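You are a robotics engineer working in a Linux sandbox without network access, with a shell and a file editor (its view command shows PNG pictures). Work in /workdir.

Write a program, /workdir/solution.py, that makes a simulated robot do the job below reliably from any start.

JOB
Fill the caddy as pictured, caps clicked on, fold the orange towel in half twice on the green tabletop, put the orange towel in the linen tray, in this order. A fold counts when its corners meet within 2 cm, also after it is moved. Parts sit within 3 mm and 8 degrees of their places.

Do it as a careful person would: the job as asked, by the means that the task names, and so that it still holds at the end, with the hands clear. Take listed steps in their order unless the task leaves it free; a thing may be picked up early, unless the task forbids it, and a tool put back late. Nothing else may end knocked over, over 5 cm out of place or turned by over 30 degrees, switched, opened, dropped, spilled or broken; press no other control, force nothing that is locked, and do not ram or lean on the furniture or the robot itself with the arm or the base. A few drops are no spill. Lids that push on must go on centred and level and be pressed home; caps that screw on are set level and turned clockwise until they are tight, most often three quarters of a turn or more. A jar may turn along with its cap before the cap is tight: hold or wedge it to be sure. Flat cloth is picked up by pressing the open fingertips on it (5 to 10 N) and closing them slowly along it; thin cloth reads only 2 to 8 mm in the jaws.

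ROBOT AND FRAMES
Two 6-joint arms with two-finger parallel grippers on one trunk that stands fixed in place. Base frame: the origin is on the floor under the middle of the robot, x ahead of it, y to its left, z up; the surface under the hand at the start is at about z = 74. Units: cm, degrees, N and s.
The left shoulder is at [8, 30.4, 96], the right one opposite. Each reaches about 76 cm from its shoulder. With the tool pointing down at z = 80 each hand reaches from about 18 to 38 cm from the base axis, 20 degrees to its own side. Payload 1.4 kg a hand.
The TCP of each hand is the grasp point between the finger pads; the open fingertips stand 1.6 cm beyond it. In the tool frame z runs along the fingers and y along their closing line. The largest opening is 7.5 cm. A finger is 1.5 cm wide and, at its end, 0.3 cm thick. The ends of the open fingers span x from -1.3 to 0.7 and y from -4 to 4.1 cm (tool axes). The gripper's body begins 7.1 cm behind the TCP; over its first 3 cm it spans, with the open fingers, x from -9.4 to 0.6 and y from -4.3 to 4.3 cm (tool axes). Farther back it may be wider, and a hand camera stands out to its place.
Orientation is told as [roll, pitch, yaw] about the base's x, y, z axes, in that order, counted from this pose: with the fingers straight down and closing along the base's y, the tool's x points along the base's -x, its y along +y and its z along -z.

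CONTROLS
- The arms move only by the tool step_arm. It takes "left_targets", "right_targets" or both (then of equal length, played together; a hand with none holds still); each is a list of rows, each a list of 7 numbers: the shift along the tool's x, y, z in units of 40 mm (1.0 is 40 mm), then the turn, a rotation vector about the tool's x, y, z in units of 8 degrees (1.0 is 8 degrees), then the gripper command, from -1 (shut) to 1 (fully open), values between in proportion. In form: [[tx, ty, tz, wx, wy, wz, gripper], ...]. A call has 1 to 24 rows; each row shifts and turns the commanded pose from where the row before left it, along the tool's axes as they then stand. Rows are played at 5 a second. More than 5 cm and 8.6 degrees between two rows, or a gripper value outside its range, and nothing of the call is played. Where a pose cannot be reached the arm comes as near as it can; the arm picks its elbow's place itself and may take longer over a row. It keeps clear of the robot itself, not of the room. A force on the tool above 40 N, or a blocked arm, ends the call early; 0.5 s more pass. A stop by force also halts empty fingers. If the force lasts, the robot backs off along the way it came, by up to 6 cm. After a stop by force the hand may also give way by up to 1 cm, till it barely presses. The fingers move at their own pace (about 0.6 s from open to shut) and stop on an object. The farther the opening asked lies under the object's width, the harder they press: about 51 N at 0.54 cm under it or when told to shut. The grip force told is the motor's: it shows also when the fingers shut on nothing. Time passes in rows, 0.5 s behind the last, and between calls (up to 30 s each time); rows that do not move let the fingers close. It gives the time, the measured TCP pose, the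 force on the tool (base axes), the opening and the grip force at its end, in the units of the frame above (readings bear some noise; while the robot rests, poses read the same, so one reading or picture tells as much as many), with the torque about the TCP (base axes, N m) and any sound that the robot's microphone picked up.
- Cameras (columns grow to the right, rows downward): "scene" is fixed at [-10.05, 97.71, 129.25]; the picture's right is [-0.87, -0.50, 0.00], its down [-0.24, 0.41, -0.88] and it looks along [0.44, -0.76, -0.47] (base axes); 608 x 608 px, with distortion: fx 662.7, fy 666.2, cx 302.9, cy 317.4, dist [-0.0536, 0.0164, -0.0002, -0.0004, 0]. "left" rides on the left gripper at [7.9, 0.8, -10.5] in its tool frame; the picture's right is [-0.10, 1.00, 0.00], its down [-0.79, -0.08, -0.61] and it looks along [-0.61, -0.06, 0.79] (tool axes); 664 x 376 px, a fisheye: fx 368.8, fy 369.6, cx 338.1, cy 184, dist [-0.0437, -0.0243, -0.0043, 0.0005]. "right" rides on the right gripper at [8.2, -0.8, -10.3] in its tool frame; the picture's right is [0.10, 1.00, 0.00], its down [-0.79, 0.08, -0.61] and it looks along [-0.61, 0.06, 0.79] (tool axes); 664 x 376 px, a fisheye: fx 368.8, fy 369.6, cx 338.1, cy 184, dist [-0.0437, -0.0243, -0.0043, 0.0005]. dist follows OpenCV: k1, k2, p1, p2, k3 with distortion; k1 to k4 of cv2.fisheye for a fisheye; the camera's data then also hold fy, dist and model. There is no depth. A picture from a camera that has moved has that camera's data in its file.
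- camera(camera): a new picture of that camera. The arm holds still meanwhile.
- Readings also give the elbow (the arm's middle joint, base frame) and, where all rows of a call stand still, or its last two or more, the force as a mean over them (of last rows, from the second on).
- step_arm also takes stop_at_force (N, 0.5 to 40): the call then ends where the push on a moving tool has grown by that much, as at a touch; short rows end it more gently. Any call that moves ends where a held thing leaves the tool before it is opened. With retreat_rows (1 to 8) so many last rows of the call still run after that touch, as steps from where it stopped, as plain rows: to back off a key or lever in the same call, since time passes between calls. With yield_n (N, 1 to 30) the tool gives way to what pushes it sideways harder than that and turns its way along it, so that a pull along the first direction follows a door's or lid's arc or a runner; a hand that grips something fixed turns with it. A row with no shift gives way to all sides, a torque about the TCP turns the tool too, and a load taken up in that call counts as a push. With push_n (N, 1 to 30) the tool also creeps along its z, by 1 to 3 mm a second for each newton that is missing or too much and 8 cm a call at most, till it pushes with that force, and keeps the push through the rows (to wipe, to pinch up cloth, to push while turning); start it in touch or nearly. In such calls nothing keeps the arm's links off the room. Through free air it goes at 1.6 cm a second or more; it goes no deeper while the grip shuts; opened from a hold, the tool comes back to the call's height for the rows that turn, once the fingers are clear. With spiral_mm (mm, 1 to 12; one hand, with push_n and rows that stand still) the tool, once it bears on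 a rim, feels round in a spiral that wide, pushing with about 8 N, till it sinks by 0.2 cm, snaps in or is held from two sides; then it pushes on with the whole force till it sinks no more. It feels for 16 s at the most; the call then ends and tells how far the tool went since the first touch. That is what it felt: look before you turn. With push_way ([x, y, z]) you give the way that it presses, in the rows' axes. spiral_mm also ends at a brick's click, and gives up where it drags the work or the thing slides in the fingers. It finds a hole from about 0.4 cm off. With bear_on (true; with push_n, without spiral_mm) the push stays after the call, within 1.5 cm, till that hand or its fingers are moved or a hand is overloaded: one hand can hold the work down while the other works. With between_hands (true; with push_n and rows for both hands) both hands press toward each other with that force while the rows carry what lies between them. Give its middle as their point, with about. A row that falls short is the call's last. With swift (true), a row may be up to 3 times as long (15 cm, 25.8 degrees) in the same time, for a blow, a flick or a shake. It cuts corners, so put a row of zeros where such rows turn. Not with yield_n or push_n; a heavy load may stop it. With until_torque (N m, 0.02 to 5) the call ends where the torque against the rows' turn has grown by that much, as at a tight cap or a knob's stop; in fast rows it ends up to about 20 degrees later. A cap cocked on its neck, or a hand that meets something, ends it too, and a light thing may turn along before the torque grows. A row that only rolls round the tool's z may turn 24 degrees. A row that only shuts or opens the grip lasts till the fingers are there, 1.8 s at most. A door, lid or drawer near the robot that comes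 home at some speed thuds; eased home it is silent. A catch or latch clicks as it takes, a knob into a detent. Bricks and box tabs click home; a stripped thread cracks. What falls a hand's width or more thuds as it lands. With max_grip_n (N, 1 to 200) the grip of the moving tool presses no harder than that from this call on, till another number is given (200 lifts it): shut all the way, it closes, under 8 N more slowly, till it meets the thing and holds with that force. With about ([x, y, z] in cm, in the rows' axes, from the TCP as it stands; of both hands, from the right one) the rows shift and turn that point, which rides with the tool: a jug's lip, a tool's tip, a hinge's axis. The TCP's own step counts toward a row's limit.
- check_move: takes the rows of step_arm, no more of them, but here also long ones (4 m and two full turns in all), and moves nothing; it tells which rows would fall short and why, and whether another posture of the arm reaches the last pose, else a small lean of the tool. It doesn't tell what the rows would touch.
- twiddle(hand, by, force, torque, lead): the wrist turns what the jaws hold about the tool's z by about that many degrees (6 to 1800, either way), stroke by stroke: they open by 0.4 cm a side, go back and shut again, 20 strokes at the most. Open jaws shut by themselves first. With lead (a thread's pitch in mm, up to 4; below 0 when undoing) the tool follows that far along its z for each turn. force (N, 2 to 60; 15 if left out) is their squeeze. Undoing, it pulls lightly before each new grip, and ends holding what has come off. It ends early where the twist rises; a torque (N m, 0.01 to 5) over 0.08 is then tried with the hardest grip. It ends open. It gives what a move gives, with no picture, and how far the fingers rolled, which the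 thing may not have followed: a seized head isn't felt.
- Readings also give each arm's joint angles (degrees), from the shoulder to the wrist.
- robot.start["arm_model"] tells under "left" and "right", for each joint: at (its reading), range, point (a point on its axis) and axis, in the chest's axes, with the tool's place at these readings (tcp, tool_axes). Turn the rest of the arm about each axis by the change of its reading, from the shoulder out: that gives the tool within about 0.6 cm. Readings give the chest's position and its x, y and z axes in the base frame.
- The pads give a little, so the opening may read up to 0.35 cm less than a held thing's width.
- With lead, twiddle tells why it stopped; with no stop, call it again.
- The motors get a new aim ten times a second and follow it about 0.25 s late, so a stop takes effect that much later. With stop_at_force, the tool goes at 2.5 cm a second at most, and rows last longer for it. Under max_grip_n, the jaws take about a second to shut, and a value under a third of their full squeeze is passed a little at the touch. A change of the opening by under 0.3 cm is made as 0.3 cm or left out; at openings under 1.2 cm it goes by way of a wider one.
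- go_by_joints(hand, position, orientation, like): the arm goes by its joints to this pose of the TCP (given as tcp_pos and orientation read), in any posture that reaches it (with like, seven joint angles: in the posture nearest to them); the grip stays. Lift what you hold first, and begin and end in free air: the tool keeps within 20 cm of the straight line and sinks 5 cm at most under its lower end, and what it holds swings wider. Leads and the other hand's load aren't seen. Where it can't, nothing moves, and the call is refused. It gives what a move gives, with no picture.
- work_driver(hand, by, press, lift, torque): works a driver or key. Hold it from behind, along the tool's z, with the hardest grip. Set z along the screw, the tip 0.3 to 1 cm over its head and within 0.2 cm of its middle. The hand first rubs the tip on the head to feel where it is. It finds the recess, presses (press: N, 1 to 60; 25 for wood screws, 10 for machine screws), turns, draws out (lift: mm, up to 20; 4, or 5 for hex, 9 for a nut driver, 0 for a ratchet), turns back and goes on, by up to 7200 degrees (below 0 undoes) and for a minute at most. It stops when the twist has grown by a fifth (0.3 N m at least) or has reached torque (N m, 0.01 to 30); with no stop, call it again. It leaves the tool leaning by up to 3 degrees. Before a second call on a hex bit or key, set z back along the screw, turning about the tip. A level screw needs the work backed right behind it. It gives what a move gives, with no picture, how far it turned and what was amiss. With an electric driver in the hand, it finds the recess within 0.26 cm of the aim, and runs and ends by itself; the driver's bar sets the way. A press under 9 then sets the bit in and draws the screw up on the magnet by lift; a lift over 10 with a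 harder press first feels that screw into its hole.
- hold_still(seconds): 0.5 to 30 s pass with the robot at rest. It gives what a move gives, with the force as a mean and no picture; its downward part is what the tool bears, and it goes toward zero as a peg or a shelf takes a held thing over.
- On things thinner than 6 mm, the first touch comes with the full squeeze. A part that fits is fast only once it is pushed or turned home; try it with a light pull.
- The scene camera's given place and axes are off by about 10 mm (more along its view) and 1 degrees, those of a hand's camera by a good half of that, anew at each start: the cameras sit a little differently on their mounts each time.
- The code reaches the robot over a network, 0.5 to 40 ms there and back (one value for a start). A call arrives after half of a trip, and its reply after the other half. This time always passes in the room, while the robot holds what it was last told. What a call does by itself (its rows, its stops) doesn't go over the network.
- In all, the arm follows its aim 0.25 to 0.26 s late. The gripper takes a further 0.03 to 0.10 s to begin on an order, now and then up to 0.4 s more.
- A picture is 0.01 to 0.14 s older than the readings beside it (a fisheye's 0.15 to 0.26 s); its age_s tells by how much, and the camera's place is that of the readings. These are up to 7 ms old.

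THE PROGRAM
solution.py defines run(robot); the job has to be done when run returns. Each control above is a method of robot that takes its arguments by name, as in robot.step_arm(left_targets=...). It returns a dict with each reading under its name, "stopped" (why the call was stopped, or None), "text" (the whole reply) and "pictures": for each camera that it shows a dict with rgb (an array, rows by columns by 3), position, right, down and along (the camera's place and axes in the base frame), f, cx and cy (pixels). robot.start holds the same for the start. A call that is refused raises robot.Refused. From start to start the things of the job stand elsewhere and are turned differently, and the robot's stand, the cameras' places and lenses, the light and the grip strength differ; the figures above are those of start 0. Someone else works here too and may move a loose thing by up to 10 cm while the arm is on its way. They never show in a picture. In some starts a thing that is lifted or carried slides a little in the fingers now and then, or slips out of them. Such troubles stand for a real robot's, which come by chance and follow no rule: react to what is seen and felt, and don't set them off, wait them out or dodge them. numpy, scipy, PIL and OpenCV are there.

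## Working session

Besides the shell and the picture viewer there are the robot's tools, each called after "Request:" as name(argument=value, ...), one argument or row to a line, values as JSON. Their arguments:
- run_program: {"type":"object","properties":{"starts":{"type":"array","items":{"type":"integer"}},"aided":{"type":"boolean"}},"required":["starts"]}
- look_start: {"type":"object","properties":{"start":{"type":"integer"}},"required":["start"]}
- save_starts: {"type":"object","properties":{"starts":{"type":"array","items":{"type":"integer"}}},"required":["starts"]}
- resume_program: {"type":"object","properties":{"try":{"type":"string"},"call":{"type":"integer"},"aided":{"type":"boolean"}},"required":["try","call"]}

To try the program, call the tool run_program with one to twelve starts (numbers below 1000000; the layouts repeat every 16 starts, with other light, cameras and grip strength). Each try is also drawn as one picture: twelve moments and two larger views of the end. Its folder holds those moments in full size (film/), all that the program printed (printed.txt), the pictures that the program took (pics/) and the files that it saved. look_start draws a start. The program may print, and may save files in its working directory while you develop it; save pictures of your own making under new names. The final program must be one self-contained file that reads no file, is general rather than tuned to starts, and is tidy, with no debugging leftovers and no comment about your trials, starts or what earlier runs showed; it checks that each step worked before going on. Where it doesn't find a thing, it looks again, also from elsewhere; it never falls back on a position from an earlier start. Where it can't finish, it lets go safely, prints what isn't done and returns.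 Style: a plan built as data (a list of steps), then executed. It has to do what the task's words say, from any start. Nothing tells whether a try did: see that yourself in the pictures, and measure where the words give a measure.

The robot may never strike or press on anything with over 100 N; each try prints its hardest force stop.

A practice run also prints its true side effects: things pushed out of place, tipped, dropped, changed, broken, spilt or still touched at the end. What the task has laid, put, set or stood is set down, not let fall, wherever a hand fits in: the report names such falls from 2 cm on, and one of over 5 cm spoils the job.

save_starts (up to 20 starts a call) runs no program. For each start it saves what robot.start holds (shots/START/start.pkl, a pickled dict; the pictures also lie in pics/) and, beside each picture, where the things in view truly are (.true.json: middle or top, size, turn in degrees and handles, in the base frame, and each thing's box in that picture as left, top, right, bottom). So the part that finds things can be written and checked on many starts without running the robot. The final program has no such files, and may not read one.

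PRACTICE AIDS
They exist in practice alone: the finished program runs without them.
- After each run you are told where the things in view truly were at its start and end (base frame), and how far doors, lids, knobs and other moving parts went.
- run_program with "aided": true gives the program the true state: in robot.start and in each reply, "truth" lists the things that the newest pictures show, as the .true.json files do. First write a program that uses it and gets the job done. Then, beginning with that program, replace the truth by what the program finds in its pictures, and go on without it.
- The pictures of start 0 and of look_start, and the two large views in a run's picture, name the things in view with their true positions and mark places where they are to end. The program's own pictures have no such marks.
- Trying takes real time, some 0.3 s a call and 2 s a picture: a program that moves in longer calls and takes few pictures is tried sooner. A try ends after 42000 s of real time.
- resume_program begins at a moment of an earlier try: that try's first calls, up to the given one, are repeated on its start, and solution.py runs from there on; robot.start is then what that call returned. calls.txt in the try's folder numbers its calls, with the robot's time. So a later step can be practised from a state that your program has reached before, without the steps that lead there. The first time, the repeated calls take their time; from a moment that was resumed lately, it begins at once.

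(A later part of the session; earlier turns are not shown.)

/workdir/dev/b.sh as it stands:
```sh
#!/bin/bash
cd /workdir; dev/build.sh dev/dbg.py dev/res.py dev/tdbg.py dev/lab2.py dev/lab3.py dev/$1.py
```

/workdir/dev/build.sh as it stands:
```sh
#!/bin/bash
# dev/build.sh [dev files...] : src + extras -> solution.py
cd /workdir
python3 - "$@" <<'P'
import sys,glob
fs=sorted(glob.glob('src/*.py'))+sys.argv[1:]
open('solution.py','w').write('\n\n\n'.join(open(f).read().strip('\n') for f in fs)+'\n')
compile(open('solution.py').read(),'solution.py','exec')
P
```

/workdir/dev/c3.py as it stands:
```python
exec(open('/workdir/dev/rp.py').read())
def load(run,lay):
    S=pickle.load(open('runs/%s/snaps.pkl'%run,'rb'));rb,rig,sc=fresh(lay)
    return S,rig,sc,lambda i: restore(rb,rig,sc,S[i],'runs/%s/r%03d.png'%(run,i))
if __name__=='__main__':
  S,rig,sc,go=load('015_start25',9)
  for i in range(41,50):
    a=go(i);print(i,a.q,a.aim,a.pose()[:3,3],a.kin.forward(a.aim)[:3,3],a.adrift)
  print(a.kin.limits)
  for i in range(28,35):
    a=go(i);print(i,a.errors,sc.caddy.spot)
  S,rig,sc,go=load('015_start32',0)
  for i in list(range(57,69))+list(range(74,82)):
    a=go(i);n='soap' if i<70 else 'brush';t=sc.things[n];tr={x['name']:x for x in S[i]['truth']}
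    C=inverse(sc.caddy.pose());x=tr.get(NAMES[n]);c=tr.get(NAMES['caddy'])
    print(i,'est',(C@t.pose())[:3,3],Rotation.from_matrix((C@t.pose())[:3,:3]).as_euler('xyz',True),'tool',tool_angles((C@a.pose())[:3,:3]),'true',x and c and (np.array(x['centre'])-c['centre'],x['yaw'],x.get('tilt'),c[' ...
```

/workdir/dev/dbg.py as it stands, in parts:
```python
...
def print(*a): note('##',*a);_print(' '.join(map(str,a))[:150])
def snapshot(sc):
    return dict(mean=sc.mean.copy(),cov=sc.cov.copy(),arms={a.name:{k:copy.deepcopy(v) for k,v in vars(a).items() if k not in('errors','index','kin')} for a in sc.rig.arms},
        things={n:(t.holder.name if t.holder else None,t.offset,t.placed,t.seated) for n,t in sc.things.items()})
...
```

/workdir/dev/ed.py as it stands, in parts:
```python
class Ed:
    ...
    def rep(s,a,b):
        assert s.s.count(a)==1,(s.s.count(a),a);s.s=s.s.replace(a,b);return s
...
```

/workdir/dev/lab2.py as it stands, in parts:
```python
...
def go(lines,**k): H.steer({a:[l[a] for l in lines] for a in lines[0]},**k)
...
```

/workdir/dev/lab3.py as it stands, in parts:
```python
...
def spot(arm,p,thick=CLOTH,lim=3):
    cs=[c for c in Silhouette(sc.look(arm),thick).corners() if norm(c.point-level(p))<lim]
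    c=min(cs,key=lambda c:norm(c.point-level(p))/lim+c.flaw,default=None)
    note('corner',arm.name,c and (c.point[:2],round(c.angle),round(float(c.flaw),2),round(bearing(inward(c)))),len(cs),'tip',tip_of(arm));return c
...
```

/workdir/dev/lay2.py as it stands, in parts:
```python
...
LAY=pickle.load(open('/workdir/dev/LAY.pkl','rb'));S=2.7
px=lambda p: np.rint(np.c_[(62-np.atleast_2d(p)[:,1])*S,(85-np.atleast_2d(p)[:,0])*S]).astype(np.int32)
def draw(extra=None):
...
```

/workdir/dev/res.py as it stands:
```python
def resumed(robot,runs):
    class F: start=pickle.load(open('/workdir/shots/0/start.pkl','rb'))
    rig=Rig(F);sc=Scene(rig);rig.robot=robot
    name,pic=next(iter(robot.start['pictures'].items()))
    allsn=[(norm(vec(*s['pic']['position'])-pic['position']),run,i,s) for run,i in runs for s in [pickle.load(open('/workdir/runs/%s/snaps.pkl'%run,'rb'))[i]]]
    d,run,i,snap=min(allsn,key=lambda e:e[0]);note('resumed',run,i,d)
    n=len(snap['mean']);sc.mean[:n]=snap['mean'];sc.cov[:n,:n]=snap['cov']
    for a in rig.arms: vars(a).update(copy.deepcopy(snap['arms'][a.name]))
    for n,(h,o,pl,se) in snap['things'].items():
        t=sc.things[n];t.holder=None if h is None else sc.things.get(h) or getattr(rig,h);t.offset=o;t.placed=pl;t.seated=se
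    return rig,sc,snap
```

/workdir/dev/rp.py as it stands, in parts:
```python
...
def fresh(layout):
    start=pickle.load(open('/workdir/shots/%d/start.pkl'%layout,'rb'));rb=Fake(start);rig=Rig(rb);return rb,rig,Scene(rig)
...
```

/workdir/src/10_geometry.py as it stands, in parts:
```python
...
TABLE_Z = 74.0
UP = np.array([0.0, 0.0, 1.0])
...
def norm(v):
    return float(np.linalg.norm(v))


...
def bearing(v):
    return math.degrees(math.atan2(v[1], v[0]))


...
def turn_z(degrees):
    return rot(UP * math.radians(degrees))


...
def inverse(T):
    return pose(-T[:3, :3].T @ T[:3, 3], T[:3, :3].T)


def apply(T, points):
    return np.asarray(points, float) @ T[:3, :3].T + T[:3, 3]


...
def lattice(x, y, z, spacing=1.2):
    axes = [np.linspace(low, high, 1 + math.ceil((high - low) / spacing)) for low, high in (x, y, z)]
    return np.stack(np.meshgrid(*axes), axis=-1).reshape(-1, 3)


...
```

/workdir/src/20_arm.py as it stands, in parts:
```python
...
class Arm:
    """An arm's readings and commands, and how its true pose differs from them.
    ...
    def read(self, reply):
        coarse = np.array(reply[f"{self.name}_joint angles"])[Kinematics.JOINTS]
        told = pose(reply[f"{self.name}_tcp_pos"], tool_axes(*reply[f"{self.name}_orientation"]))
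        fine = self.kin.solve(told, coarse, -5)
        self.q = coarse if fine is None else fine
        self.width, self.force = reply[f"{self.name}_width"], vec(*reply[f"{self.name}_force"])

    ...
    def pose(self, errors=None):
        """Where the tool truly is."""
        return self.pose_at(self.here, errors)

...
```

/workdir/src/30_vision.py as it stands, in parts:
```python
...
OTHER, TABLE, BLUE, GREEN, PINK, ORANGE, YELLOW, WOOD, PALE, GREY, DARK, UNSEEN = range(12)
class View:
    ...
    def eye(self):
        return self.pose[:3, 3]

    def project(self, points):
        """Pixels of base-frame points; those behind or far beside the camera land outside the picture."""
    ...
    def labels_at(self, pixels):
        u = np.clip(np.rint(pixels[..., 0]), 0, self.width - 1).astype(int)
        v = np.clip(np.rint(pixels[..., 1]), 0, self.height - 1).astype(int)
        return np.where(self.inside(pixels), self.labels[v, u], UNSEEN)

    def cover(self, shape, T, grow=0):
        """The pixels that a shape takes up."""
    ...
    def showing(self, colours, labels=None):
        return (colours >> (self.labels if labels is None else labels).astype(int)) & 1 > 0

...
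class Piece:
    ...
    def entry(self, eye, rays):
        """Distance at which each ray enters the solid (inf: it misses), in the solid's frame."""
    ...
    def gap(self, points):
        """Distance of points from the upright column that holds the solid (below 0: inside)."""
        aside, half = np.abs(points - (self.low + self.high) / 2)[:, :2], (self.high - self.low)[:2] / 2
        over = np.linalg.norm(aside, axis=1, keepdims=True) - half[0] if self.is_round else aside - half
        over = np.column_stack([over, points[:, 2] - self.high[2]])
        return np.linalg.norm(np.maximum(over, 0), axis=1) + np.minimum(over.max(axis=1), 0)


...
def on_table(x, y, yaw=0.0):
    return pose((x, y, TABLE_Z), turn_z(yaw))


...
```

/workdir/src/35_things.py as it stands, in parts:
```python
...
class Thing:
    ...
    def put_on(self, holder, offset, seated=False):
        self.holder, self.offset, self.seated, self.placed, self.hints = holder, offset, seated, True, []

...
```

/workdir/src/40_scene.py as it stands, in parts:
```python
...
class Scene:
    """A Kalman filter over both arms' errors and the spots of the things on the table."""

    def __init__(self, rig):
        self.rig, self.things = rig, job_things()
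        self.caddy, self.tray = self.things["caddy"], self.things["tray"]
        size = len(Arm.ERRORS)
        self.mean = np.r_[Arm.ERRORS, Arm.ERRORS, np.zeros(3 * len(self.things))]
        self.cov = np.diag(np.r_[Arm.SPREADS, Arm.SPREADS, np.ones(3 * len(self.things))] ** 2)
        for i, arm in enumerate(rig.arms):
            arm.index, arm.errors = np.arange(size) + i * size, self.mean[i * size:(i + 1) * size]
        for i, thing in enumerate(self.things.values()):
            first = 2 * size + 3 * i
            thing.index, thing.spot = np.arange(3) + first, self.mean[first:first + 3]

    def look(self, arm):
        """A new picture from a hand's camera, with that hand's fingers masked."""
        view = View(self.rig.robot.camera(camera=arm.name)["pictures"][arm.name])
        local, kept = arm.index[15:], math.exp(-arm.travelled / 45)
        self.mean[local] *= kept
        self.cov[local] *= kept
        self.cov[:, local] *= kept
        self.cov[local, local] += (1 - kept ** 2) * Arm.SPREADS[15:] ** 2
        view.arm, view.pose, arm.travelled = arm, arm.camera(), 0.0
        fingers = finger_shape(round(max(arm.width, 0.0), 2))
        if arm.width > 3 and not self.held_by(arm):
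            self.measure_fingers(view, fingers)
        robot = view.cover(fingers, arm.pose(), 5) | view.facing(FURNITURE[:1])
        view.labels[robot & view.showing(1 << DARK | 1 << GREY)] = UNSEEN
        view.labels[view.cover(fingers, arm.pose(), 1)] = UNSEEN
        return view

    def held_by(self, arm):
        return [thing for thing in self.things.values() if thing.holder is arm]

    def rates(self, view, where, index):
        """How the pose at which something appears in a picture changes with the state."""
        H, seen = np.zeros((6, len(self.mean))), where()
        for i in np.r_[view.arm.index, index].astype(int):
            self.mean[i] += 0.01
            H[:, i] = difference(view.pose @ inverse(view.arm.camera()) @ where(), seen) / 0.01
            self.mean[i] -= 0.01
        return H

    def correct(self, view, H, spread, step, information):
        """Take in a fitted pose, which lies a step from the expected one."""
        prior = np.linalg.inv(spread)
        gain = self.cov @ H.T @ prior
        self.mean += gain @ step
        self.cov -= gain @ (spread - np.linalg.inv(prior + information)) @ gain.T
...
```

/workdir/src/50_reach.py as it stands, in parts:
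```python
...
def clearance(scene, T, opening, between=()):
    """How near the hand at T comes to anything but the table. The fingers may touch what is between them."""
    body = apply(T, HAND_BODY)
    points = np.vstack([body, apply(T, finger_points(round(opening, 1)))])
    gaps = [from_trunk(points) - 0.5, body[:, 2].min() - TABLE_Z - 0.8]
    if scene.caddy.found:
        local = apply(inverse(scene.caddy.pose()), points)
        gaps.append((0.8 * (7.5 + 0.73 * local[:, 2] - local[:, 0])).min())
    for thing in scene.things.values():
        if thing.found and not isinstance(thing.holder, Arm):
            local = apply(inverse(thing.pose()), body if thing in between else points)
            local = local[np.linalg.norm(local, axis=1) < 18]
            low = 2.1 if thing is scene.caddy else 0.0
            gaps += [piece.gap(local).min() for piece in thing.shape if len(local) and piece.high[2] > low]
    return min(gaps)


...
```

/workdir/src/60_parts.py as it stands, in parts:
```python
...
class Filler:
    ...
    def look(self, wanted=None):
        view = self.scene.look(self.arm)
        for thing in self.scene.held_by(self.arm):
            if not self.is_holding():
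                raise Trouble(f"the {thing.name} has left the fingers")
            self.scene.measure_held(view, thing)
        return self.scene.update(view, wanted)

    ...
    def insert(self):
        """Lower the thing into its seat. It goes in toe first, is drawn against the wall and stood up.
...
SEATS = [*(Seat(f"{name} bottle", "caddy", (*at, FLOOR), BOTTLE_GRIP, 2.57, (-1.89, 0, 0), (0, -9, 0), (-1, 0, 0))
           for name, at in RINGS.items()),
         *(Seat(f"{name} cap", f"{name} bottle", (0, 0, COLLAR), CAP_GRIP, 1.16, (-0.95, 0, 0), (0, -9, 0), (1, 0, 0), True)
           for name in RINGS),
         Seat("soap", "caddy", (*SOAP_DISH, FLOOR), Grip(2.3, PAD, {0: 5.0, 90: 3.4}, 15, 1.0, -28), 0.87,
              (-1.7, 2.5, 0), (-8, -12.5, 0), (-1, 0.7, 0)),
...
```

View /workdir/v/m.png

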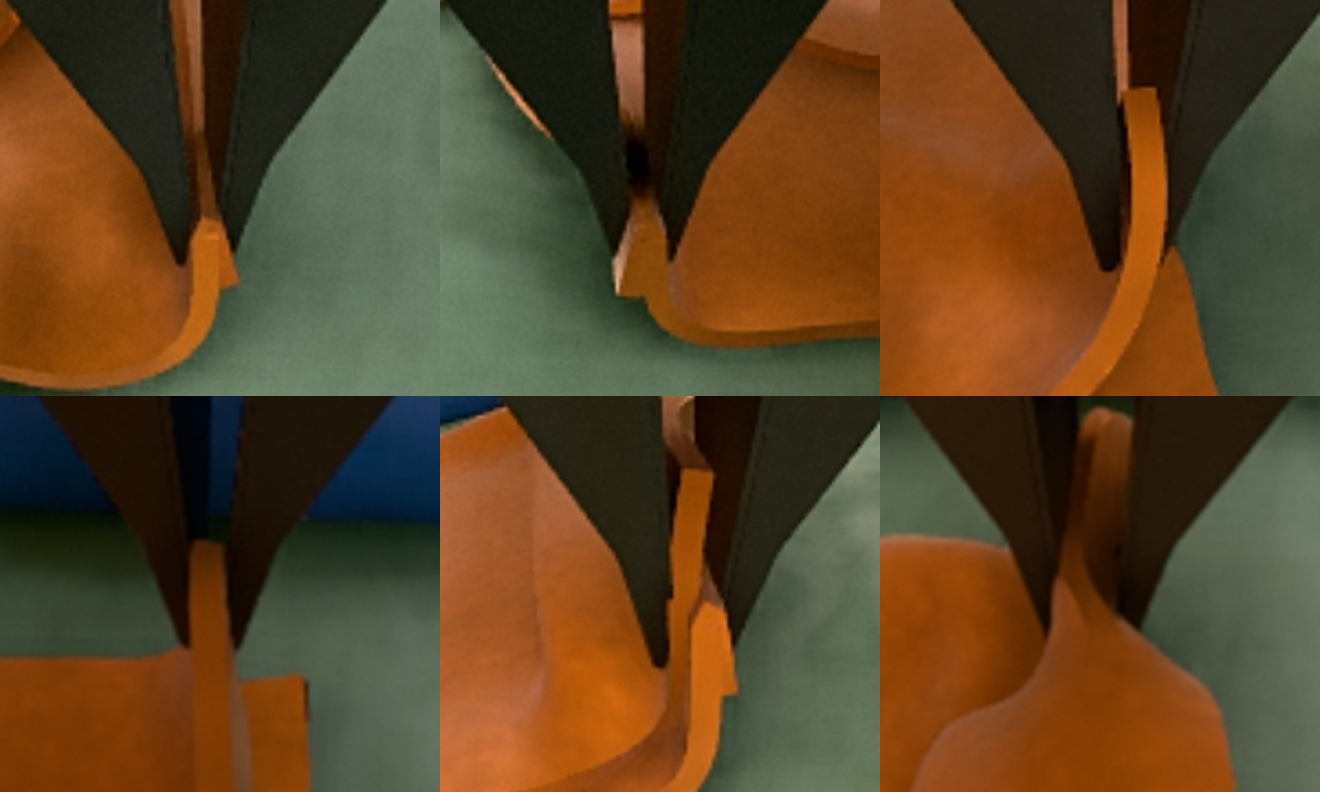

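```bash
cd /workdir && cat src/60_parts.py; sed -n 1,102p src/35_things.py | grep -n -i -E "holder|TRAY|class Thing|def |FURN" 
```

```text
# ---------------------------------------------------------------- filling the caddy

SURVEY = [(36, 28, 96, 0, 0), (22, 46, 98, 0, 0), (23, 14, 98, 0, 0), (30, 40, 98, 0, 80), (30, 22, 98, 0, -70),
          (40, 50, 96, -10, 0), (42, 8, 96, -10, 0), (28, 22, 98, 0, 95), (24, 54, 98, 5, 35), (26, 4, 96, 0, -30)]
PARK = {"left": (30, 44, 99, -10, 0), "right": (28, -33, 100, -10, 0)}
PECKS = [0, -0.1, 0.1, 0, -0.22, 0.22, 0]

# The toe's way in: how far it is drawn past its place, how far it dips under the rim, and the share of the lean.
TOE_FIRST = [(-0.38, 0.1, 1), (-0.33, 0.4, 1), (-0.1, 0.45, 1), (0.13, 0.48, 1), (0.33, 0.5, 1),
             (0.33, 0.55, 0.75), (0.28, 0.62, 0.5), (0.22, 0.7, 0.25), (0.15, 0.82, 0)]

# A seat: what goes in, onto what and where, how it is taken, how far below the rim it ends, the point of its
# bottom that goes in first, the lean (degrees about x and y) that makes that point the lowest, the way it is
# then drawn against the wall, and whether it clicks.
Seat = namedtuple("Seat", "thing base at grip depth toe lean draw clicks", defaults=((0, 0, 0),) * 3 + (False,))


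def station(x, y, z, pitch, yaw):
    return pose((x, y, z), tool_axes(0, pitch, yaw))


def clicked(sounds):
    return "snap" in sounds or "click" in sounds


class Filler:
    """Takes the loose parts with the left hand and seats them."""

    def __init__(self, rig, scene):
        self.rig, self.scene, self.arm = rig, scene, rig.left
        self.seat = self.thing = self.base = self.hold = self.home = None

    def look(self, wanted=None):
        view = self.scene.look(self.arm)
        for thing in self.scene.held_by(self.arm):
            if not self.is_holding():
                raise Trouble(f"the {thing.name} has left the fingers")
            self.scene.measure_held(view, thing)
        return self.scene.update(view, wanted)

    def is_holding(self):
        return self.arm.width > max(0.07, self.hold.width - 0.6) and self.arm.width < self.hold.width + 0.35

    def survey(self, wanted=None, least=3):
        """Look over the table from one place after another, and closely at each hint, until the things are found."""
        scene, arm = self.scene, self.arm
        places = [station(*place) for place in SURVEY if arm.reaches(station(*place))]
        for count in range(24):
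            missing = [thing for thing in wanted or scene.things.values() if not thing.found and thing is not scene.tray]
            if count >= least and not missing:
                return
            if count == max(least, 1):
                scene.glance()
            hinted = [thing.holder or thing for thing in missing if (thing.holder or thing).hints]
            if count >= least and hinted and count % 3 < 2:
                spot = hinted[0].hints.pop(0)
                hinted[0].hints = [other for other in hinted[0].hints if norm((other - spot)[:2]) > 3]
                try:
                    place = vantage(scene, arm, vec(*spot[:2], TABLE_Z + hinted[0].height / 2), CRUISE + 2, -15)
                except Trouble:
                    continue
            elif places:
                place = places.pop(0)
            else:
                continue
            self.rig.travel(arm, place, 93.0, WIDEST)
            self.look()

    def fill(self, seat):
        """Seat a part, starting over when it was moved, has slipped or does not go in."""
        self.seat, self.thing, self.base = seat, self.scene.things[seat.thing], self.scene.things[seat.base]
        if self.base is not self.scene.caddy and not self.base.seated:
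            raise Trouble(f"the {self.base.name} is not in its place")
        tried, staged = [], False
        for _ in range(8):
            self.survey([self.thing, self.base], 0)
            if not (self.thing.found and self.base.found):
                raise Trouble(f"the {self.thing.name} is not to be found")
            try:
                rim = seat.depth * UP
                ways_in = [pose(rim + 3 * UP), self.leant(rim + UP, 1), self.leant(rim - 0.5 * UP, 1)]
                hold = choose_hold(self.scene, self.arm, self.thing, seat.grip, self.base,
                                   self.base.pose() @ pose(seat.at), ways_in, tried)
                if hold is None or (hold.cost > 3.0 and not staged):
                    staged = True
                    self.stage(tried)
                    continue
                self.take(hold, tried)
                self.bring()
                self.insert()
                fast = seat.clicks and self.press()
                self.release(self.base, pose(seat.at))
                self.check(fast)
                return
            except Trouble as trouble:
                print(f"{self.thing.name}: {trouble}")
                self.recover()
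        raise Trouble(f"the {self.thing.name} would not go into its place")

    def stage(self, tried):
        """Move a thing that no one grip can take to its seat to where it is easier to get at."""
        scene, thing = self.scene, self.thing
        for spot, yaw in zip(free_spots(scene, thing)[::3], (0, 30, -30, 60, -60, 0)):
            place = on_table(*spot[:2], yaw)
            hold = choose_hold(scene, self.arm, thing, self.seat.grip, scene.caddy, place, [pose(4 * UP)], tried)
            if hold is not None:
                self.take(hold, tried)
                place = place @ pose(R=self.upright())
                self.home = None, None, place
                self.set_down()
                tried.clear()
                return
        raise Trouble("the hand has no room to take it")

    def take(self, hold, tried):
        """Close in on the thing, looking at each stage, grip it and lift it."""
        rig, scene, arm, thing, grip = self.rig, self.scene, self.arm, self.thing, self.seat.grip
        self.hold = hold
        planned = thing.pose()
        tried.append((planned @ hold.pick)[:3, :3])
        _, pitch, yaw = tool_angles(tried[-1])
        rig.travel(arm, vantage(scene, arm, apply(planned, (0, 0, thing.height / 2)), CRUISE, pitch, yaw), CRUISE, WIDEST)
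        for stage, rise in enumerate((thing.height - grip.height + 2.2, 0.0, 0.0)):
            if not self.spots(thing) and (stage == 0 or not thing.found):
                raise Trouble("it does not show where it was")
            drift = difference(thing.pose(), planned)
            if norm(drift[:3]) > 1.2 or norm(drift[3:]) > 0.2:
                tried.clear()
                raise Trouble("it has been moved")
            target = shifted(thing.pose() @ hold.pick, rise * UP)
            if stage == 0:
                rig.travel(arm, target, CRUISE, hold.opening)
            elif stage == 1:
                rig.move(arm, target, 1.0, rest=2)
            else:
                rig.trim(arm, target, within=0.12)
                rig.trim(arm, target, within=0.3)
        rig.set_jaws([arm], 0.0, rest=5, max_grip_n=grip.force)
        note("took", arm.width, vec(*hold.gaps, hold.cost), tool_angles(arm.pose()[:3, :3]), tool_angles((self.base.pose() @ hold.place)[:3, :3]), apply(inverse(arm.pose()), thing.pose()[:3, 3]) - inverse(hold.pick)[:3, 3])
        if not self.is_holding():
            raise Trouble("the fingers missed it")
        self.home = thing.holder, thing.offset, thing.pose()
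        offset = inverse(arm.pose()) @ thing.pose()
        if thing.period:
            across = max((sign * axis for axis in offset[:3, :2].T for sign in (1, -1)), key=lambda axis: axis[1])
            offset = nudged(offset, np.r_[0, 0, 0, cross(across, vec(0, 1, 0))])
        offset[1, 3] -= apply(offset, (0, 0, grip.height))[1]
        thing.put_on(arm, offset)
        rig.move(arm, shifted(arm.pose(), 3 * UP), 1.0, rest=2)
        self.look()

    def spots(self, thing):
        """Look, and tell whether the thing showed."""
        if thing.holder is None or thing.holder.name == "coin holder":
            return (thing.holder or thing) in self.look(thing.holder or thing)
        view = self.scene.look(self.arm)
        unmasked = copy.copy(view)
        unmasked.labels = view.labels.copy()
        self.scene.update(view)
        unmasked.pose = view.pose
        return self.scene.measure_seated(unmasked, thing)

    def carrying_level(self):
        return max(CRUISE, CRUISE - 2.5 + self.arm.pose()[2, 3] - self.thing.pose()[2, 3])

    def leant(self, shift, leaning):
        """The thing's pose in its seat's frame, for a shift of its toe and a share of its lean."""
        return pose(vec(*self.seat.toe) + shift, rot(np.radians(self.seat.lean) * leaning)) @ pose(-vec(*self.seat.toe))

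    def upright(self):
        """How the thing will be turned in its seat."""
        R = (self.hold.place @ inverse(self.hold.pick))[:3, :3]
        return R if self.thing.name == "coin" else turn_z(bearing(R[:, 0]))

    def hand_for(self, shift, leaning=0.0):
        seated = self.base.pose() @ pose(self.seat.at) @ self.leant(shift, leaning) @ pose(R=self.upright())
        return seated @ inverse(self.thing.offset)

    def foot(self):
        """Where the thing is, from its seat."""
        return apply(inverse(self.base.pose()), self.thing.pose()[:3, 3]) - self.seat.at

    def lower(self, shift, leaning=0.0, step=0.4, rest=0):
        self.rig.creep(self.arm, self.hand_for(shift, leaning), self.thing.offset[:3, 3], step, rest=rest)

    def bring(self):
        self.rig.travel(self.arm, self.hand_for((0, 0, self.seat.depth + 3.0)), self.carrying_level())
        note("bring", [t.name for t in self.look(self.scene.caddy) if t.seated or t is self.scene.caddy])

    def insert(self):
        """Lower the thing into its seat. It goes in toe first, is drawn against the wall and stood up.

        Where it meets the rim, lift it, look again and try a little aside. A touch from below turns the wrist
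        forward, so what is not drawn in is offered a little short.
        """
        arm, rim, way = self.arm, self.seat.depth * UP, vec(*self.seat.draw)
        probe, short = max(-0.1, self.seat.depth - 1.5) * UP, 0.0 if way.any() else -0.2
        for peck in PECKS:
            aside = vec(short, peck, 0)
            start = aside - 0.38 * way + rim
            self.lower(start + UP, 1, 0.7, rest=2)
            self.look()
            self.lower(start + 0.35 * UP, 1)
            if way.any():
                poses = [self.hand_for(aside + slide * way + rim - dip * UP, lean) for slide, dip, lean in TOE_FIRST]
                self.rig.play({arm: arm.along(poses + [self.hand_for(aside + 0.08 * way + probe)])}, rest=2)
            else:
                self.rig.trim(arm, self.hand_for(start + 0.15 * UP), self.thing.offset[:3, 3], 0.16)
                self.lower(aside + probe, step=0.3, rest=2)
            self.look()
            x, y, z = self.foot()
            note("peck", aside, "seen", self.foot(), round(tilt_of(self.thing.pose()), 1), arm.force)
            sunk, tilt = self.seat.depth - z, tilt_of(self.thing.pose() @ pose(R=self.upright().T))
            if sunk > 0.9 or (sunk > 0.45 and math.hypot(x, y) < 0.5 and tilt < 4):
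                if probe[2] > 0:
                    self.lower(vec(x, y, -0.1))
                return
            short = float(np.clip(short - 0.15 * np.sign(x) * (abs(x) > 0.45), -0.5, 0.2))
            self.lower(aside + rim + 1.8 * UP, step=0.8)
        raise Trouble("it does not go in")

    def press(self):
        """Press straight down, harder and harder. Returns whether it clicked."""
        rig, arm = self.rig, self.arm
        rig.heard, rest = "", arm.here
        rig.set_jaws([arm], 0.0, max_grip_n=45)
        try:
            for push in (8, 14, 20, 25, 30, 34):
                rig.play({arm: [rest] * 2}, push=-push * UP, rest=2)
                note("press", push, self.foot(), arm.force, rig.heard)
                if clicked(rig.heard):
                    break
            rig.play({arm: [rest] * 3})
        except Stopped as stop:
            print(f"{self.thing.name}: {stop}")
        return clicked(rig.heard)

    def release(self, holder, offset):
        self.thing.put_on(holder, offset)
        self.rig.set_jaws([self.arm], min(WIDEST, self.arm.width + 0.7), rest=3)
        self.rig.rise(self.arm, max(CRUISE, self.arm.pose()[2, 3] + 5))

    def check(self, fast):
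        """See that the thing sits in its place. One that lies on the rim stays known as it lies there."""
        thing = self.thing
        middle = apply(thing.pose(), (0, 0, thing.height / 2))
        for pitch, yaw in ((-15, 0), (-10, -45), (-10, 45)):
            self.rig.travel(self.arm, vantage(self.scene, self.arm, middle, CRUISE, pitch, yaw), CRUISE, WIDEST)
            if self.spots(thing):
                x, y, z = self.foot()
                note("check", self.foot(), round(tilt_of(thing.pose()), 1), thing.offset[:3, 0], fast)
                astray = math.hypot(x, y) > 0.35 + 0.3 * self.seat.depth or z > 0.2 + 0.23 * self.seat.depth
                if not fast and (astray or tilt_of(thing.pose()) > 6):
                    raise Trouble("it sits askew")
                break
        else:
            note("check failed")
        if self.seat.clicks and not fast:
            raise Trouble("it has not clicked")
        thing.put_on(self.base, pose(self.seat.at), seated=True)

    def set_down(self):
        """Put what the hand holds where it is at home."""
        rig, arm, thing = self.rig, self.arm, self.thing
        holder, offset, place = self.home
        try:
            rig.travel(arm, shifted(place @ inverse(thing.offset), 4 * UP), self.carrying_level())
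            self.scene.measure_held(self.scene.look(arm), thing)
            rig.move(arm, shifted(place @ inverse(thing.offset), -0.15 * UP), 0.5, rest=1)
        except Trouble as trouble:
            print(f"{thing.name}: {trouble}")
        if holder is None:
            self.scene.forget(thing, (*thing.pose()[:2, 3], bearing(thing.pose()[:3, 0])), 0.4, 4.0)
        self.release(holder, offset)

    def recover(self):
        """Leave the hand empty and high. What it still holds is set down where it came from."""
        rig, arm, thing = self.rig, self.arm, self.thing
        if thing.holder is arm and self.is_holding():
            self.set_down()
            return
        if thing.holder is arm:
            thing.hints = [vec(*thing.pose()[:2, 3], 0)]
            thing.lose()
        rig.set_jaws([arm], max(arm.width, self.hold.opening) if self.hold else WIDEST)
        rig.rise(arm, CRUISE)


BOTTLE_GRIP = Grip(6.6, PAD, {None: 3.8}, 20, 1.2, -10)
CAP_GRIP = Grip(1.3, PAD, {None: 2.7}, 25, 1.0, -10)
SEATS = [*(Seat(f"{name} bottle", "caddy", (*at, FLOOR), BOTTLE_GRIP, 2.57, (-1.89, 0, 0), (0, -9, 0), (-1, 0, 0))
           for name, at in RINGS.items()),
         *(Seat(f"{name} cap", f"{name} bottle", (0, 0, COLLAR), CAP_GRIP, 1.16, (-0.95, 0, 0), (0, -9, 0), (1, 0, 0), True)
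           for name in RINGS),
         Seat("soap", "caddy", (*SOAP_DISH, FLOOR), Grip(2.3, PAD, {0: 5.0, 90: 3.4}, 15, 1.0, -28), 0.87,
              (-1.7, 2.5, 0), (-8, -12.5, 0), (-1, 0.7, 0)),
         Seat("brush", "caddy", (*BRUSH_DISH, FLOOR), Grip(2.3, PAD, {0: 6.4, 90: 2.4}, 15, 1.0, -28), 0.87,
              (-1.2, 3.2, 0), (-6.3, -17, 0), (-1, 0.7, 0)),
         Seat("mug", "caddy", (*MUG_RING, FLOOR), Grip(5.6, PAD, {None: 4.85}, 12, 1.2, -20), 1.57,
              (-2.15, 0, 0), (0, -7, 0), (-1, 0, 0)),
         Seat("coin", "caddy", (*SLOT, FLOOR + 1.3), Grip(0.0, PAD + (0.4, 0, 1.05), {0: 0.2}, 15, 1.0, -15), 1.22)]
12:def bottle_shape(colour):
20:def cap_shape(colour):
24:def ring_shape(colour, at=(0, 0)):
28:def disc(radius, thickness, colours):
36:def finger_shape(width):
40:        def level(z, front, back, thickness):
55:HOLDER = [block((2.7, 0.9, 2.4), 0.4, []), block((4.0, 3.0, 0.02), 0.38, METAL)]
56:ROUGH_HOLDER = [block((4.0, 3.0, 0.02), 0.38, METAL), block((1.5, 0.1, 1.5), 1.2, (YELLOW, WOOD))]
64:TRAY = [Piece([(x * (14 + r * math.cos(a)), y * (9 + r * math.sin(a)), z) for r, z in ((1.35, 0), (1.5, 4.4))
66:FURNITURE = [block((40, 90, 11), TABLE_Z, [], (-4.5, 0)), turned([(6, 85), (6, 104)], [], (7, 30.4)),
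70:class Thing:
71:    """Something to be found. It lies at a spot on the table, or rides on a holder: a hand or another thing."""
73:    def __init__(self, name, shape, period=0, rough=None):
76:        self.holder, self.offset, self.seated, self.hints = None, None, False, []
81:    def found(self):
82:        return self.holder.found if isinstance(self.holder, Thing) else self.placed
84:    def pose(self):
85:        return on_table(*self.spot) if self.holder is None else self.holder.pose() @ self.offset
87:    def put_on(self, holder, offset, seated=False):
88:        self.holder, self.offset, self.seated, self.placed, self.hints = holder, offset, seated, True, []
90:    def lose(self):
91:        self.holder, self.offset, self.seated, self.placed = None, None, False, False
94:def job_things():
100:               Thing("coin holder", HOLDER, 180, ROUGH_HOLDER), Thing("coin", COIN, 180), Thing("tray", TRAY, 180)]
```

```bash
cd /workdir && cat dev/rp.py; sed -n 50,102p src/35_things.py; python3 dev/lay2.py; cat > /tmp/a.py <<'EOF'
__name__='x'
exec(open('/workdir/dev/c3.py').read())
G=lattice((10, 85), (-70, 60), (TABLE_Z,) * 2, 1.0).reshape(131,76,3)
ims=[]
for run,lay in(('050_start36',4),('050_start47',15),('020_start32',0),('019_start25',9),('020_start25',9),('019_start32',0)):
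  try: S,rig,sc,go=load(run,lay)
  except Exception as e: continue
  yes=np.zeros(G.shape[:2]);no=yes.copy()
  for i in range(len(S)):
    a=go(i);v=sc.look(a);lab=v.labels_at(v.project(G));near=np.linalg.norm(G-v.eye,axis=2)<2.0*(v.eye[2]-74)
    yes+=near&((lab==TABLE)|(lab==ORANGE));no+=near&(lab!=UNSEEN)
  im=np.dstack([np.minimum(yes,3)*60,np.minimum(yes,3)*80,(no>0)*120]).astype(np.uint8).transpose(1,0,2)[::-1,::-1]
  ims.append(cv2.resize(im,None,fx=4,fy=4,interpolation=0));print(run)
cv2.imwrite('/workdir/v/m.png',np.vstack(ims))
EOF
python3 /tmp/a.py; ls runs | tr '\n' ' '
```

```text
exec(open('/workdir/dev/vt.py').read())
import json,os
NAMES={'caddy':'shower caddy','blue bottle':'shampoo bottle','green bottle':'shower gel bottle','pink bottle':'conditioner bottle','mug':'tooth mug','blue cap':'blue bottle cap','green cap':'green bottle cap','pink cap':'pink bottle cap','soap':'guest soap','brush':'small nail brush','coin holder':'token holder','coin':'shower coin'}
def note(*a): print(' ',*a)
class Fake:
    def __init__(s,start): s.start=start
    def camera(s,camera): return {'pictures':{camera:s.p}}
def loadpic(f):
    p=json.load(open(f[:-4]+'.json'));p['rgb']=cv2.imread(f)[...,::-1];return p
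def fresh(layout):
    start=pickle.load(open('/workdir/shots/%d/start.pkl'%layout,'rb'));rb=Fake(start);rig=Rig(rb);return rb,rig,Scene(rig)
def feed(rb,rig,f,width=7.5):
    arm=rig.left if 'left' in f else rig.right
    p=loadpic(f);T=camera_pose(p)@inverse(arm.mount)
    turn=-bearing(T[:3,3]-arm.kin.points[0]);q=arm.kin.solve(T,vec(turn,20,85,65,90,wrap(turn+bearing(-T[:3,0]))),-5)
    arm.travelled=norm(q-arm.q);arm.way=np.sign(q-arm.q).astype(int);arm.q=q;arm.width=width;rb.p=p;return arm
def pics(run,cam='left'): return sorted(glob.glob('/workdir/runs/%s/pics/*_%s.png'%(run,cam)))[1:]
def restore(rb,rig,sc,snap,f):
    n=len(snap['mean']);sc.mean[:n]=snap['mean'];sc.cov[:n,:n]=snap['cov']
    for a in rig.arms: vars(a).update(copy.deepcopy(snap['arms'][a.name]))
    for n,(h,o,pl,*se) in snap['things'].items():
        t=sc.things[n];t.holder=None if h is None else sc.things.get(h) or getattr(rig,h);t.offset=o;t.placed=pl;t.seated=se[0] if se else h in('caddy',)
    rb.p=dict(snap['pic'],rgb=cv2.imread(f)[...,::-1]);return getattr(rig,snap['arm'])
MUG = [turned([(2.15, 0), (2.47, 6.95), (2.42, 7.0)], [YELLOW])]
SOAP = [block((3.4, 5.0, 2.17), 0, WHITE, rounding=0.51)]
BRISTLES = (2.2, 6.1, 1.35)
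BRUSH = [block(BRISTLES, 1.15, []), block((2.4, 6.4, 1.2), 0, METAL + (ORANGE,), rounding=0.3)]
ROUGH_BRUSH = [block((2.3, 6.2, 2.4), 0, METAL + (ORANGE,), rounding=0.3), block((1, 1, 0.5), 0.3, (WOOD, YELLOW))]
HOLDER = [block((2.7, 0.9, 2.4), 0.4, []), block((4.0, 3.0, 0.02), 0.38, METAL)]
ROUGH_HOLDER = [block((4.0, 3.0, 0.02), 0.38, METAL), block((1.5, 0.1, 1.5), 1.2, (YELLOW, WOOD))]
COIN = [disc(1.3, 0.22, (YELLOW, WOOD, OTHER))]
CADDY = [block((12.37, 21.6, 0.585), FLOOR - 0.585, WHITE, rounding=0.29),
         turned([(2.65, FLOOR), (2.65, 2.37)], WHITE, MUG_RING),
         block((4.15, 5.7, 0.87), FLOOR, WHITE, SOAP_DISH),
         block((3.15, 7.15, 0.87), FLOOR, WHITE, BRUSH_DISH),
         block((3.45, 1.0, 1.22), FLOOR, WHITE, SLOT)]
CADDY += [ring_shape(COLOURS[name], at)[0] for name, at in RINGS.items()]
TRAY = [Piece([(x * (14 + r * math.cos(a)), y * (9 + r * math.sin(a)), z) for r, z in ((1.35, 0), (1.5, 4.4))
               for a in np.radians(range(0, 91, 22)) for x in (1, -1) for y in (1, -1)], [BLUE], 0.5)]
FURNITURE = [block((40, 90, 11), TABLE_Z, [], (-4.5, 0)), turned([(6, 85), (6, 104)], [], (7, 30.4)),
             turned([(6, 85), (6, 104)], [], (7, -30.4))]


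class Thing:
    """Something to be found. It lies at a spot on the table, or rides on a holder: a hand or another thing."""

    def __init__(self, name, shape, period=0, rough=None):
        self.name, self.shape, self.rough, self.period = name, shape, rough or shape, period
        self.spot, self.index, self.placed = None, None, False
        self.holder, self.offset, self.seated, self.hints = None, None, False, []
        self.height, self.large = max(piece.high[2] for piece in shape), shape[0].radius > 10
        self.colours = functools.reduce(lambda a, b: a | b, [piece.colours for piece in shape + self.rough])

    @property
    def found(self):
        return self.holder.found if isinstance(self.holder, Thing) else self.placed

    def pose(self):
        return on_table(*self.spot) if self.holder is None else self.holder.pose() @ self.offset

    def put_on(self, holder, offset, seated=False):
        self.holder, self.offset, self.seated, self.placed, self.hints = holder, offset, seated, True, []

    def lose(self):
        self.holder, self.offset, self.seated, self.placed = None, None, False, False


def job_things():
    things = [Thing("caddy", CADDY, 360)]
    things += [Thing(f"{name} bottle", bottle_shape(colour)) for name, colour in COLOURS.items()]
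    things += [Thing("mug", MUG)]
    things += [Thing(f"{name} cap", cap_shape(colour)) for name, colour in COLOURS.items()]
    things += [Thing("soap", SOAP, 180), Thing("brush", BRUSH, 180, ROUGH_BRUSH),
               Thing("coin holder", HOLDER, 180, ROUGH_HOLDER), Thing("coin", COIN, 180), Thing("tray", TRAY, 180)]
    things[-2].put_on(things[-3], pose((0, 0, 1.75)))
    return {thing.name: thing for thing in things}
0 [37, -36, -8] [28, 24] [45, 36] 13 [40, -12]
1 [41, -39, -18] [33, 28] [50, 36] 18 [41, -12]
2 [50, -45, 6] [46, 12] [50, 26] 18 [43, -16]
3 [37, -48, -2] [31, 18] [50, 26] 18 [49, -19]
4 [51, -46, 19] [51, 10] [55, 32] 23 [44, -6]
5 [40, -38, -2] [43, 29] [55, 42] 23 [50, -6]
6 [42, -57, 13] [27, 7] [50, 22] 18 [49, -18]
7 [48, -46, 1] [51, 6] [60, 26] 28 [55, -14]
8 [49, -40, -6] [43, 13] [55, 32] 23 [51, -11]
9 [54, -44, 13] [42, 10] [60, 32] 28 [53, -15]
10 [56, -46, 9] [34, 15] [60, 36] 28 [48, -10]
11 [52, -50, -11] [53, 10] [60, 32] 28 [47, -17]
12 [46, -58, 19] [47, 2] [50, 22] 18 [40, -24]
13 [43, -33, -2] [38, 25] [55, 36] 23 [50, -11]
14 [42, -44, 24] [28, 15] [45, 36] 13 [46, -6]
15 [50, -52, -10] [38, 20] [50, 32] 18 [44, -14]
050_start36
050_start47
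019_start32
002_start13 003_start13 004_start0 005_start13 006_start0 007_start13 008_start7 009_start16 010_start17 011_start23 012_start23 013_start24 014_start25 014_start32 015_start25 015_start32 016_start19 016_start25 016_start28 016_start32 017_start19 018_start19 018_start25 018_start28 018_start32 019_start32 020_start28 021_start19 022_start19 023_start19 024_start19 025_start19 026_start19 027_start19 028_start19 029_start19 030_start19 031_start19 032_start19 033_start19 034_start5 035_start5 036_start5 037_start5 038_start5 039_start5 040_start5 041_start5 042_start5 043_start5 044_start5 045_start5 046_start5 047_start5 048_start5 049_start5 050_start36 050_start47 051_start36 052_start36 053_start36 054_start36 055_start36 056_start5 057_start5 058_start36 059_start36 
```

View /workdir/v/m.png

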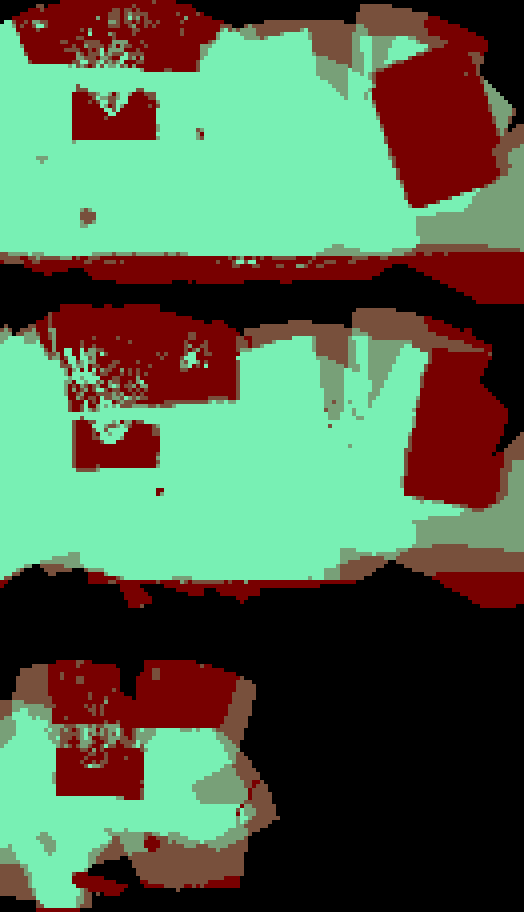

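```bash
cd /workdir && python3 - <<'EOF'
import sys;sys.path.insert(0,'dev')
from ed import Ed
with Ed('src/40_scene.py') as e:
    e.rep('''spots of the things on the table."""

''','''spots of the things on the table, and a map of the bare table."""

    MAP = lattice((0, 90), (-80, 80), (TABLE_Z, TABLE_Z), 1.0).reshape(161, 91, 3)

''')
    e.rep('''        size = len(Arm.ERRORS)
''','''        self.bare, size = np.zeros(self.MAP.shape[:2], bool), len(Arm.ERRORS)
''')
    e.rep('''        view.labels[view.cover(fingers, arm.pose(), 1)] = UNSEEN
        return view
''','''        view.labels[view.cover(fingers, arm.pose(), 1)] = UNSEEN
        steep = np.linalg.norm(self.MAP - view.eye, axis=2) < 2 * (view.eye[2] - TABLE_Z)
        lying = all(hand.width > 3 for hand in self.rig.arms)
        self.bare |= steep & view.showing(1 << TABLE | lying << ORANGE, view.labels_at(view.project(self.MAP)))
        return view

    def room(self, without=None):
        """A function that tells how far points lie inside the bare table, with one thing thought away."""
        free = ndimage.binary_fill_holes(ndimage.binary_opening(self.bare, np.ones((5, 5))))
        gaps = ndimage.distance_transform_edt(free) - ndimage.distance_transform_edt(~free) + 0.5 - free
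        for thing in self.things.values():
            if thing.found and thing.holder is None and thing is not without:
                local = apply(inverse(thing.pose()), self.MAP.reshape(-1, 3))
                gaps = np.min([gaps] + [piece.gap(local - 9 * UP).reshape(gaps.shape) for piece in thing.shape[:2]], axis=0)

        def inside(points):
            cells = np.moveaxis(points - self.MAP[0, 0], -1, 0)[1::-1]
            return ndimage.map_coordinates(gaps, cells, order=1, mode="nearest")
        return inside
''')
with Ed('src/50_reach.py') as e:
    e.rep("gaps.append((0.8 * (7.5 + 0.73 * local[:, 2] - local[:, 0])).min())","gaps.append(np.maximum(0.8 * (7.5 + 0.73 * local[:, 2] - local[:, 0]), -34 - local[:, 1]).min())")
with Ed('dev/dbg.py') as e:
    e.rep("return dict(mean=","return dict(bare=np.packbits(sc.bare),mean=")
with Ed('dev/res.py') as e:
    e.rep("    return rig,sc,snap","    if 'bare' in snap: sc.bare=np.unpackbits(snap['bare'])[:sc.bare.size].reshape(sc.bare.shape)>0\n    return rig,sc,snap")
with Ed('dev/rp.py') as e:
    e.rep("    rb.p=dict(snap['pic']","    if 'bare' in snap: sc.bare=np.unpackbits(snap['bare'])[:sc.bare.size].reshape(sc.bare.shape)>0\n    rb.p=dict(snap['pic']")
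EOF
cat > src/78_bench.py <<'EOF'
# ---------------------------------------------------------------- room for the towel

# A patch: the corners of what the cloth covers, and the places that the left hand and the right hand come to.
Patch = namedtuple("Patch", "corners left right")
SPREADING = Patch([(-4, 16), (-4, -16), (17, -22), (17, 22)], [(-11, 24), (15, 22)], [(-11, -24), (15, -22)])
FOLDING = Patch([(-1, 25), (-1, -25), (16, -25), (16, 25)], [(-1, 23), (19, 23)], [(-1, -23), (19, -23), (10, 3)])


def covered(patch):
    """Points all over a patch."""
    a, b, c, d = np.pad(patch.corners, ((0, 0), (0, 1)))
    return np.linspace(np.linspace(a, b, 17), np.linspace(d, c, 17), 7).reshape(-1, 3)


def find_bench(rig, room, patch):
    """The place on the table at which a patch has most room, within easy reach of the hands."""
    places, found = lattice((20, 58), (-32, 16), (TABLE_Z, TABLE_Z), 1.0)[:, None], []
    for yaw in range(-30, 41, 5):
        R = turn_z(yaw)
        gaps = room(places + covered(patch) @ R.T)
        cost = np.exp(-gaps / 2).max(axis=1) + np.exp(-gaps / 2).mean(axis=1) + abs(yaw) / 150
        for arm, stances in zip(rig.arms, (patch.left, patch.right)):
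            points = places + np.pad(stances, ((0, 0), (0, 1))) @ R.T
            out = np.linalg.norm((points - arm.kin.points[0])[..., :2], axis=2)
            cost += (np.maximum(out - 44, 0) ** 2 / 400 + np.maximum(19 - out, 0) ** 2 / 30
                     + np.maximum(23 - points[..., 0], 0) ** 2 / 20).sum(axis=1)
        found.append((cost.min(), on_table(*places[cost.argmin(), 0, :2], yaw)))
    return min(found, key=lambda entry: entry[0])[1]
EOF
cat > dev/lay4.py <<'EOF'
__name__='x'
import sys;sys.path.insert(0,'/workdir/dev')
import lay2
exec(open('/workdir/dev/c3.py').read())
def synth(k):
    l=lay2.LAY[k];rb,rig,sc=fresh(k);cx,cy=l['caddy'];M=sc.MAP
    sc.bare=(M[...,0]>max(l['front'],16))&(M[...,0]<cx+36)&~((M[...,0]>cx+8)&(M[...,1]>cy-32))
    for n,s in(('caddy',(cx,cy,0)),('tray',l['tray'])): sc.things[n].spot[:]=s;sc.things[n].put_on(None,None)
    for s in SEATS: sc.things[s.thing].put_on(sc.things[s.base],pose(s.at),True)
    return rig,sc
if len(sys.argv)>1:
  best={}
  for k in range(16):
    rig,sc=synth(k);room=sc.room();best[k]=[find_bench(rig,room,p) for p in(SPREADING,FOLDING)]
    print(k,*[(T[:2,3],round(bearing(T[:3,0])),round(float(room(apply(T,covered(p))).min()),1)) for T,p in zip(best[k],(SPREADING,FOLDING))])
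  lay2.draw(lambda k,im:[cv2.polylines(im,[lay2.px(apply(T,np.pad(p.corners,((0,0),(0,1))))[:,:2])],True,c,2) for T,p,c in zip(best[k],(SPREADING,FOLDING),((200,0,200),(0,120,255)))])
EOF
head -5 dev/vt.py; dev/build.sh; python3 dev/lay4.py 1 | sed 's/array//g'
```

```text
import sys,pickle,time
sys.path.insert(0,'/workdir/dev')
import glob
for f in sorted(glob.glob('/workdir/src/[1-8]*.py')): exec(compile(open(f).read(),f,'exec'))
from mont import mont
0 (([34.,  0.]), 0, 2.5) (([31.,  1.]), -5, 0.4)
1 (([35., -2.]), 0, 5.7) (([25.,  4.]), 0, 2.8)
2 (([35., -9.]), 0, 2.7) (([24.,  0.]), 0, 3.8)
3 (([ 35., -11.]), 0, 4.7) (([26., -8.]), 5, 3.8)
4 (([36., -7.]), 0, 5.0) (([29., -7.]), 0, 4.5)
5 (([35.,  1.]), 0, 6.7) (([29.,  3.]), 0, 4.5)
6 (([ 34., -16.]), 0, 4.7) (([ 24., -17.]), 0, 4.3)
7 (([ 36., -10.]), 0, 2.9) (([33., -5.]), 0, 3.5)
8 (([36., -6.]), 5, 3.1) (([29.,  2.]), 0, 3.8)
9 (([37., -6.]), 0, 4.5) (([33., -5.]), 0, 3.5)
10 (([38., -2.]), 0, 5.5) (([34., -6.]), 0, 4.5)
11 (([38., -7.]), 0, 5.5) (([34., -7.]), 0, 4.5)
12 (([ 34., -17.]), 0, 5.7) (([ 25., -18.]), 0, 4.6)
13 (([36.,  3.]), -5, 2.3) (([29.,  7.]), 0, 3.8)
14 (([34.,  0.]), 0, 2.5) (([25., -4.]), 0, 4.2)
15 (([ 35., -10.]), 0, 6.5) (([26., -9.]), 0, 5.0)
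```

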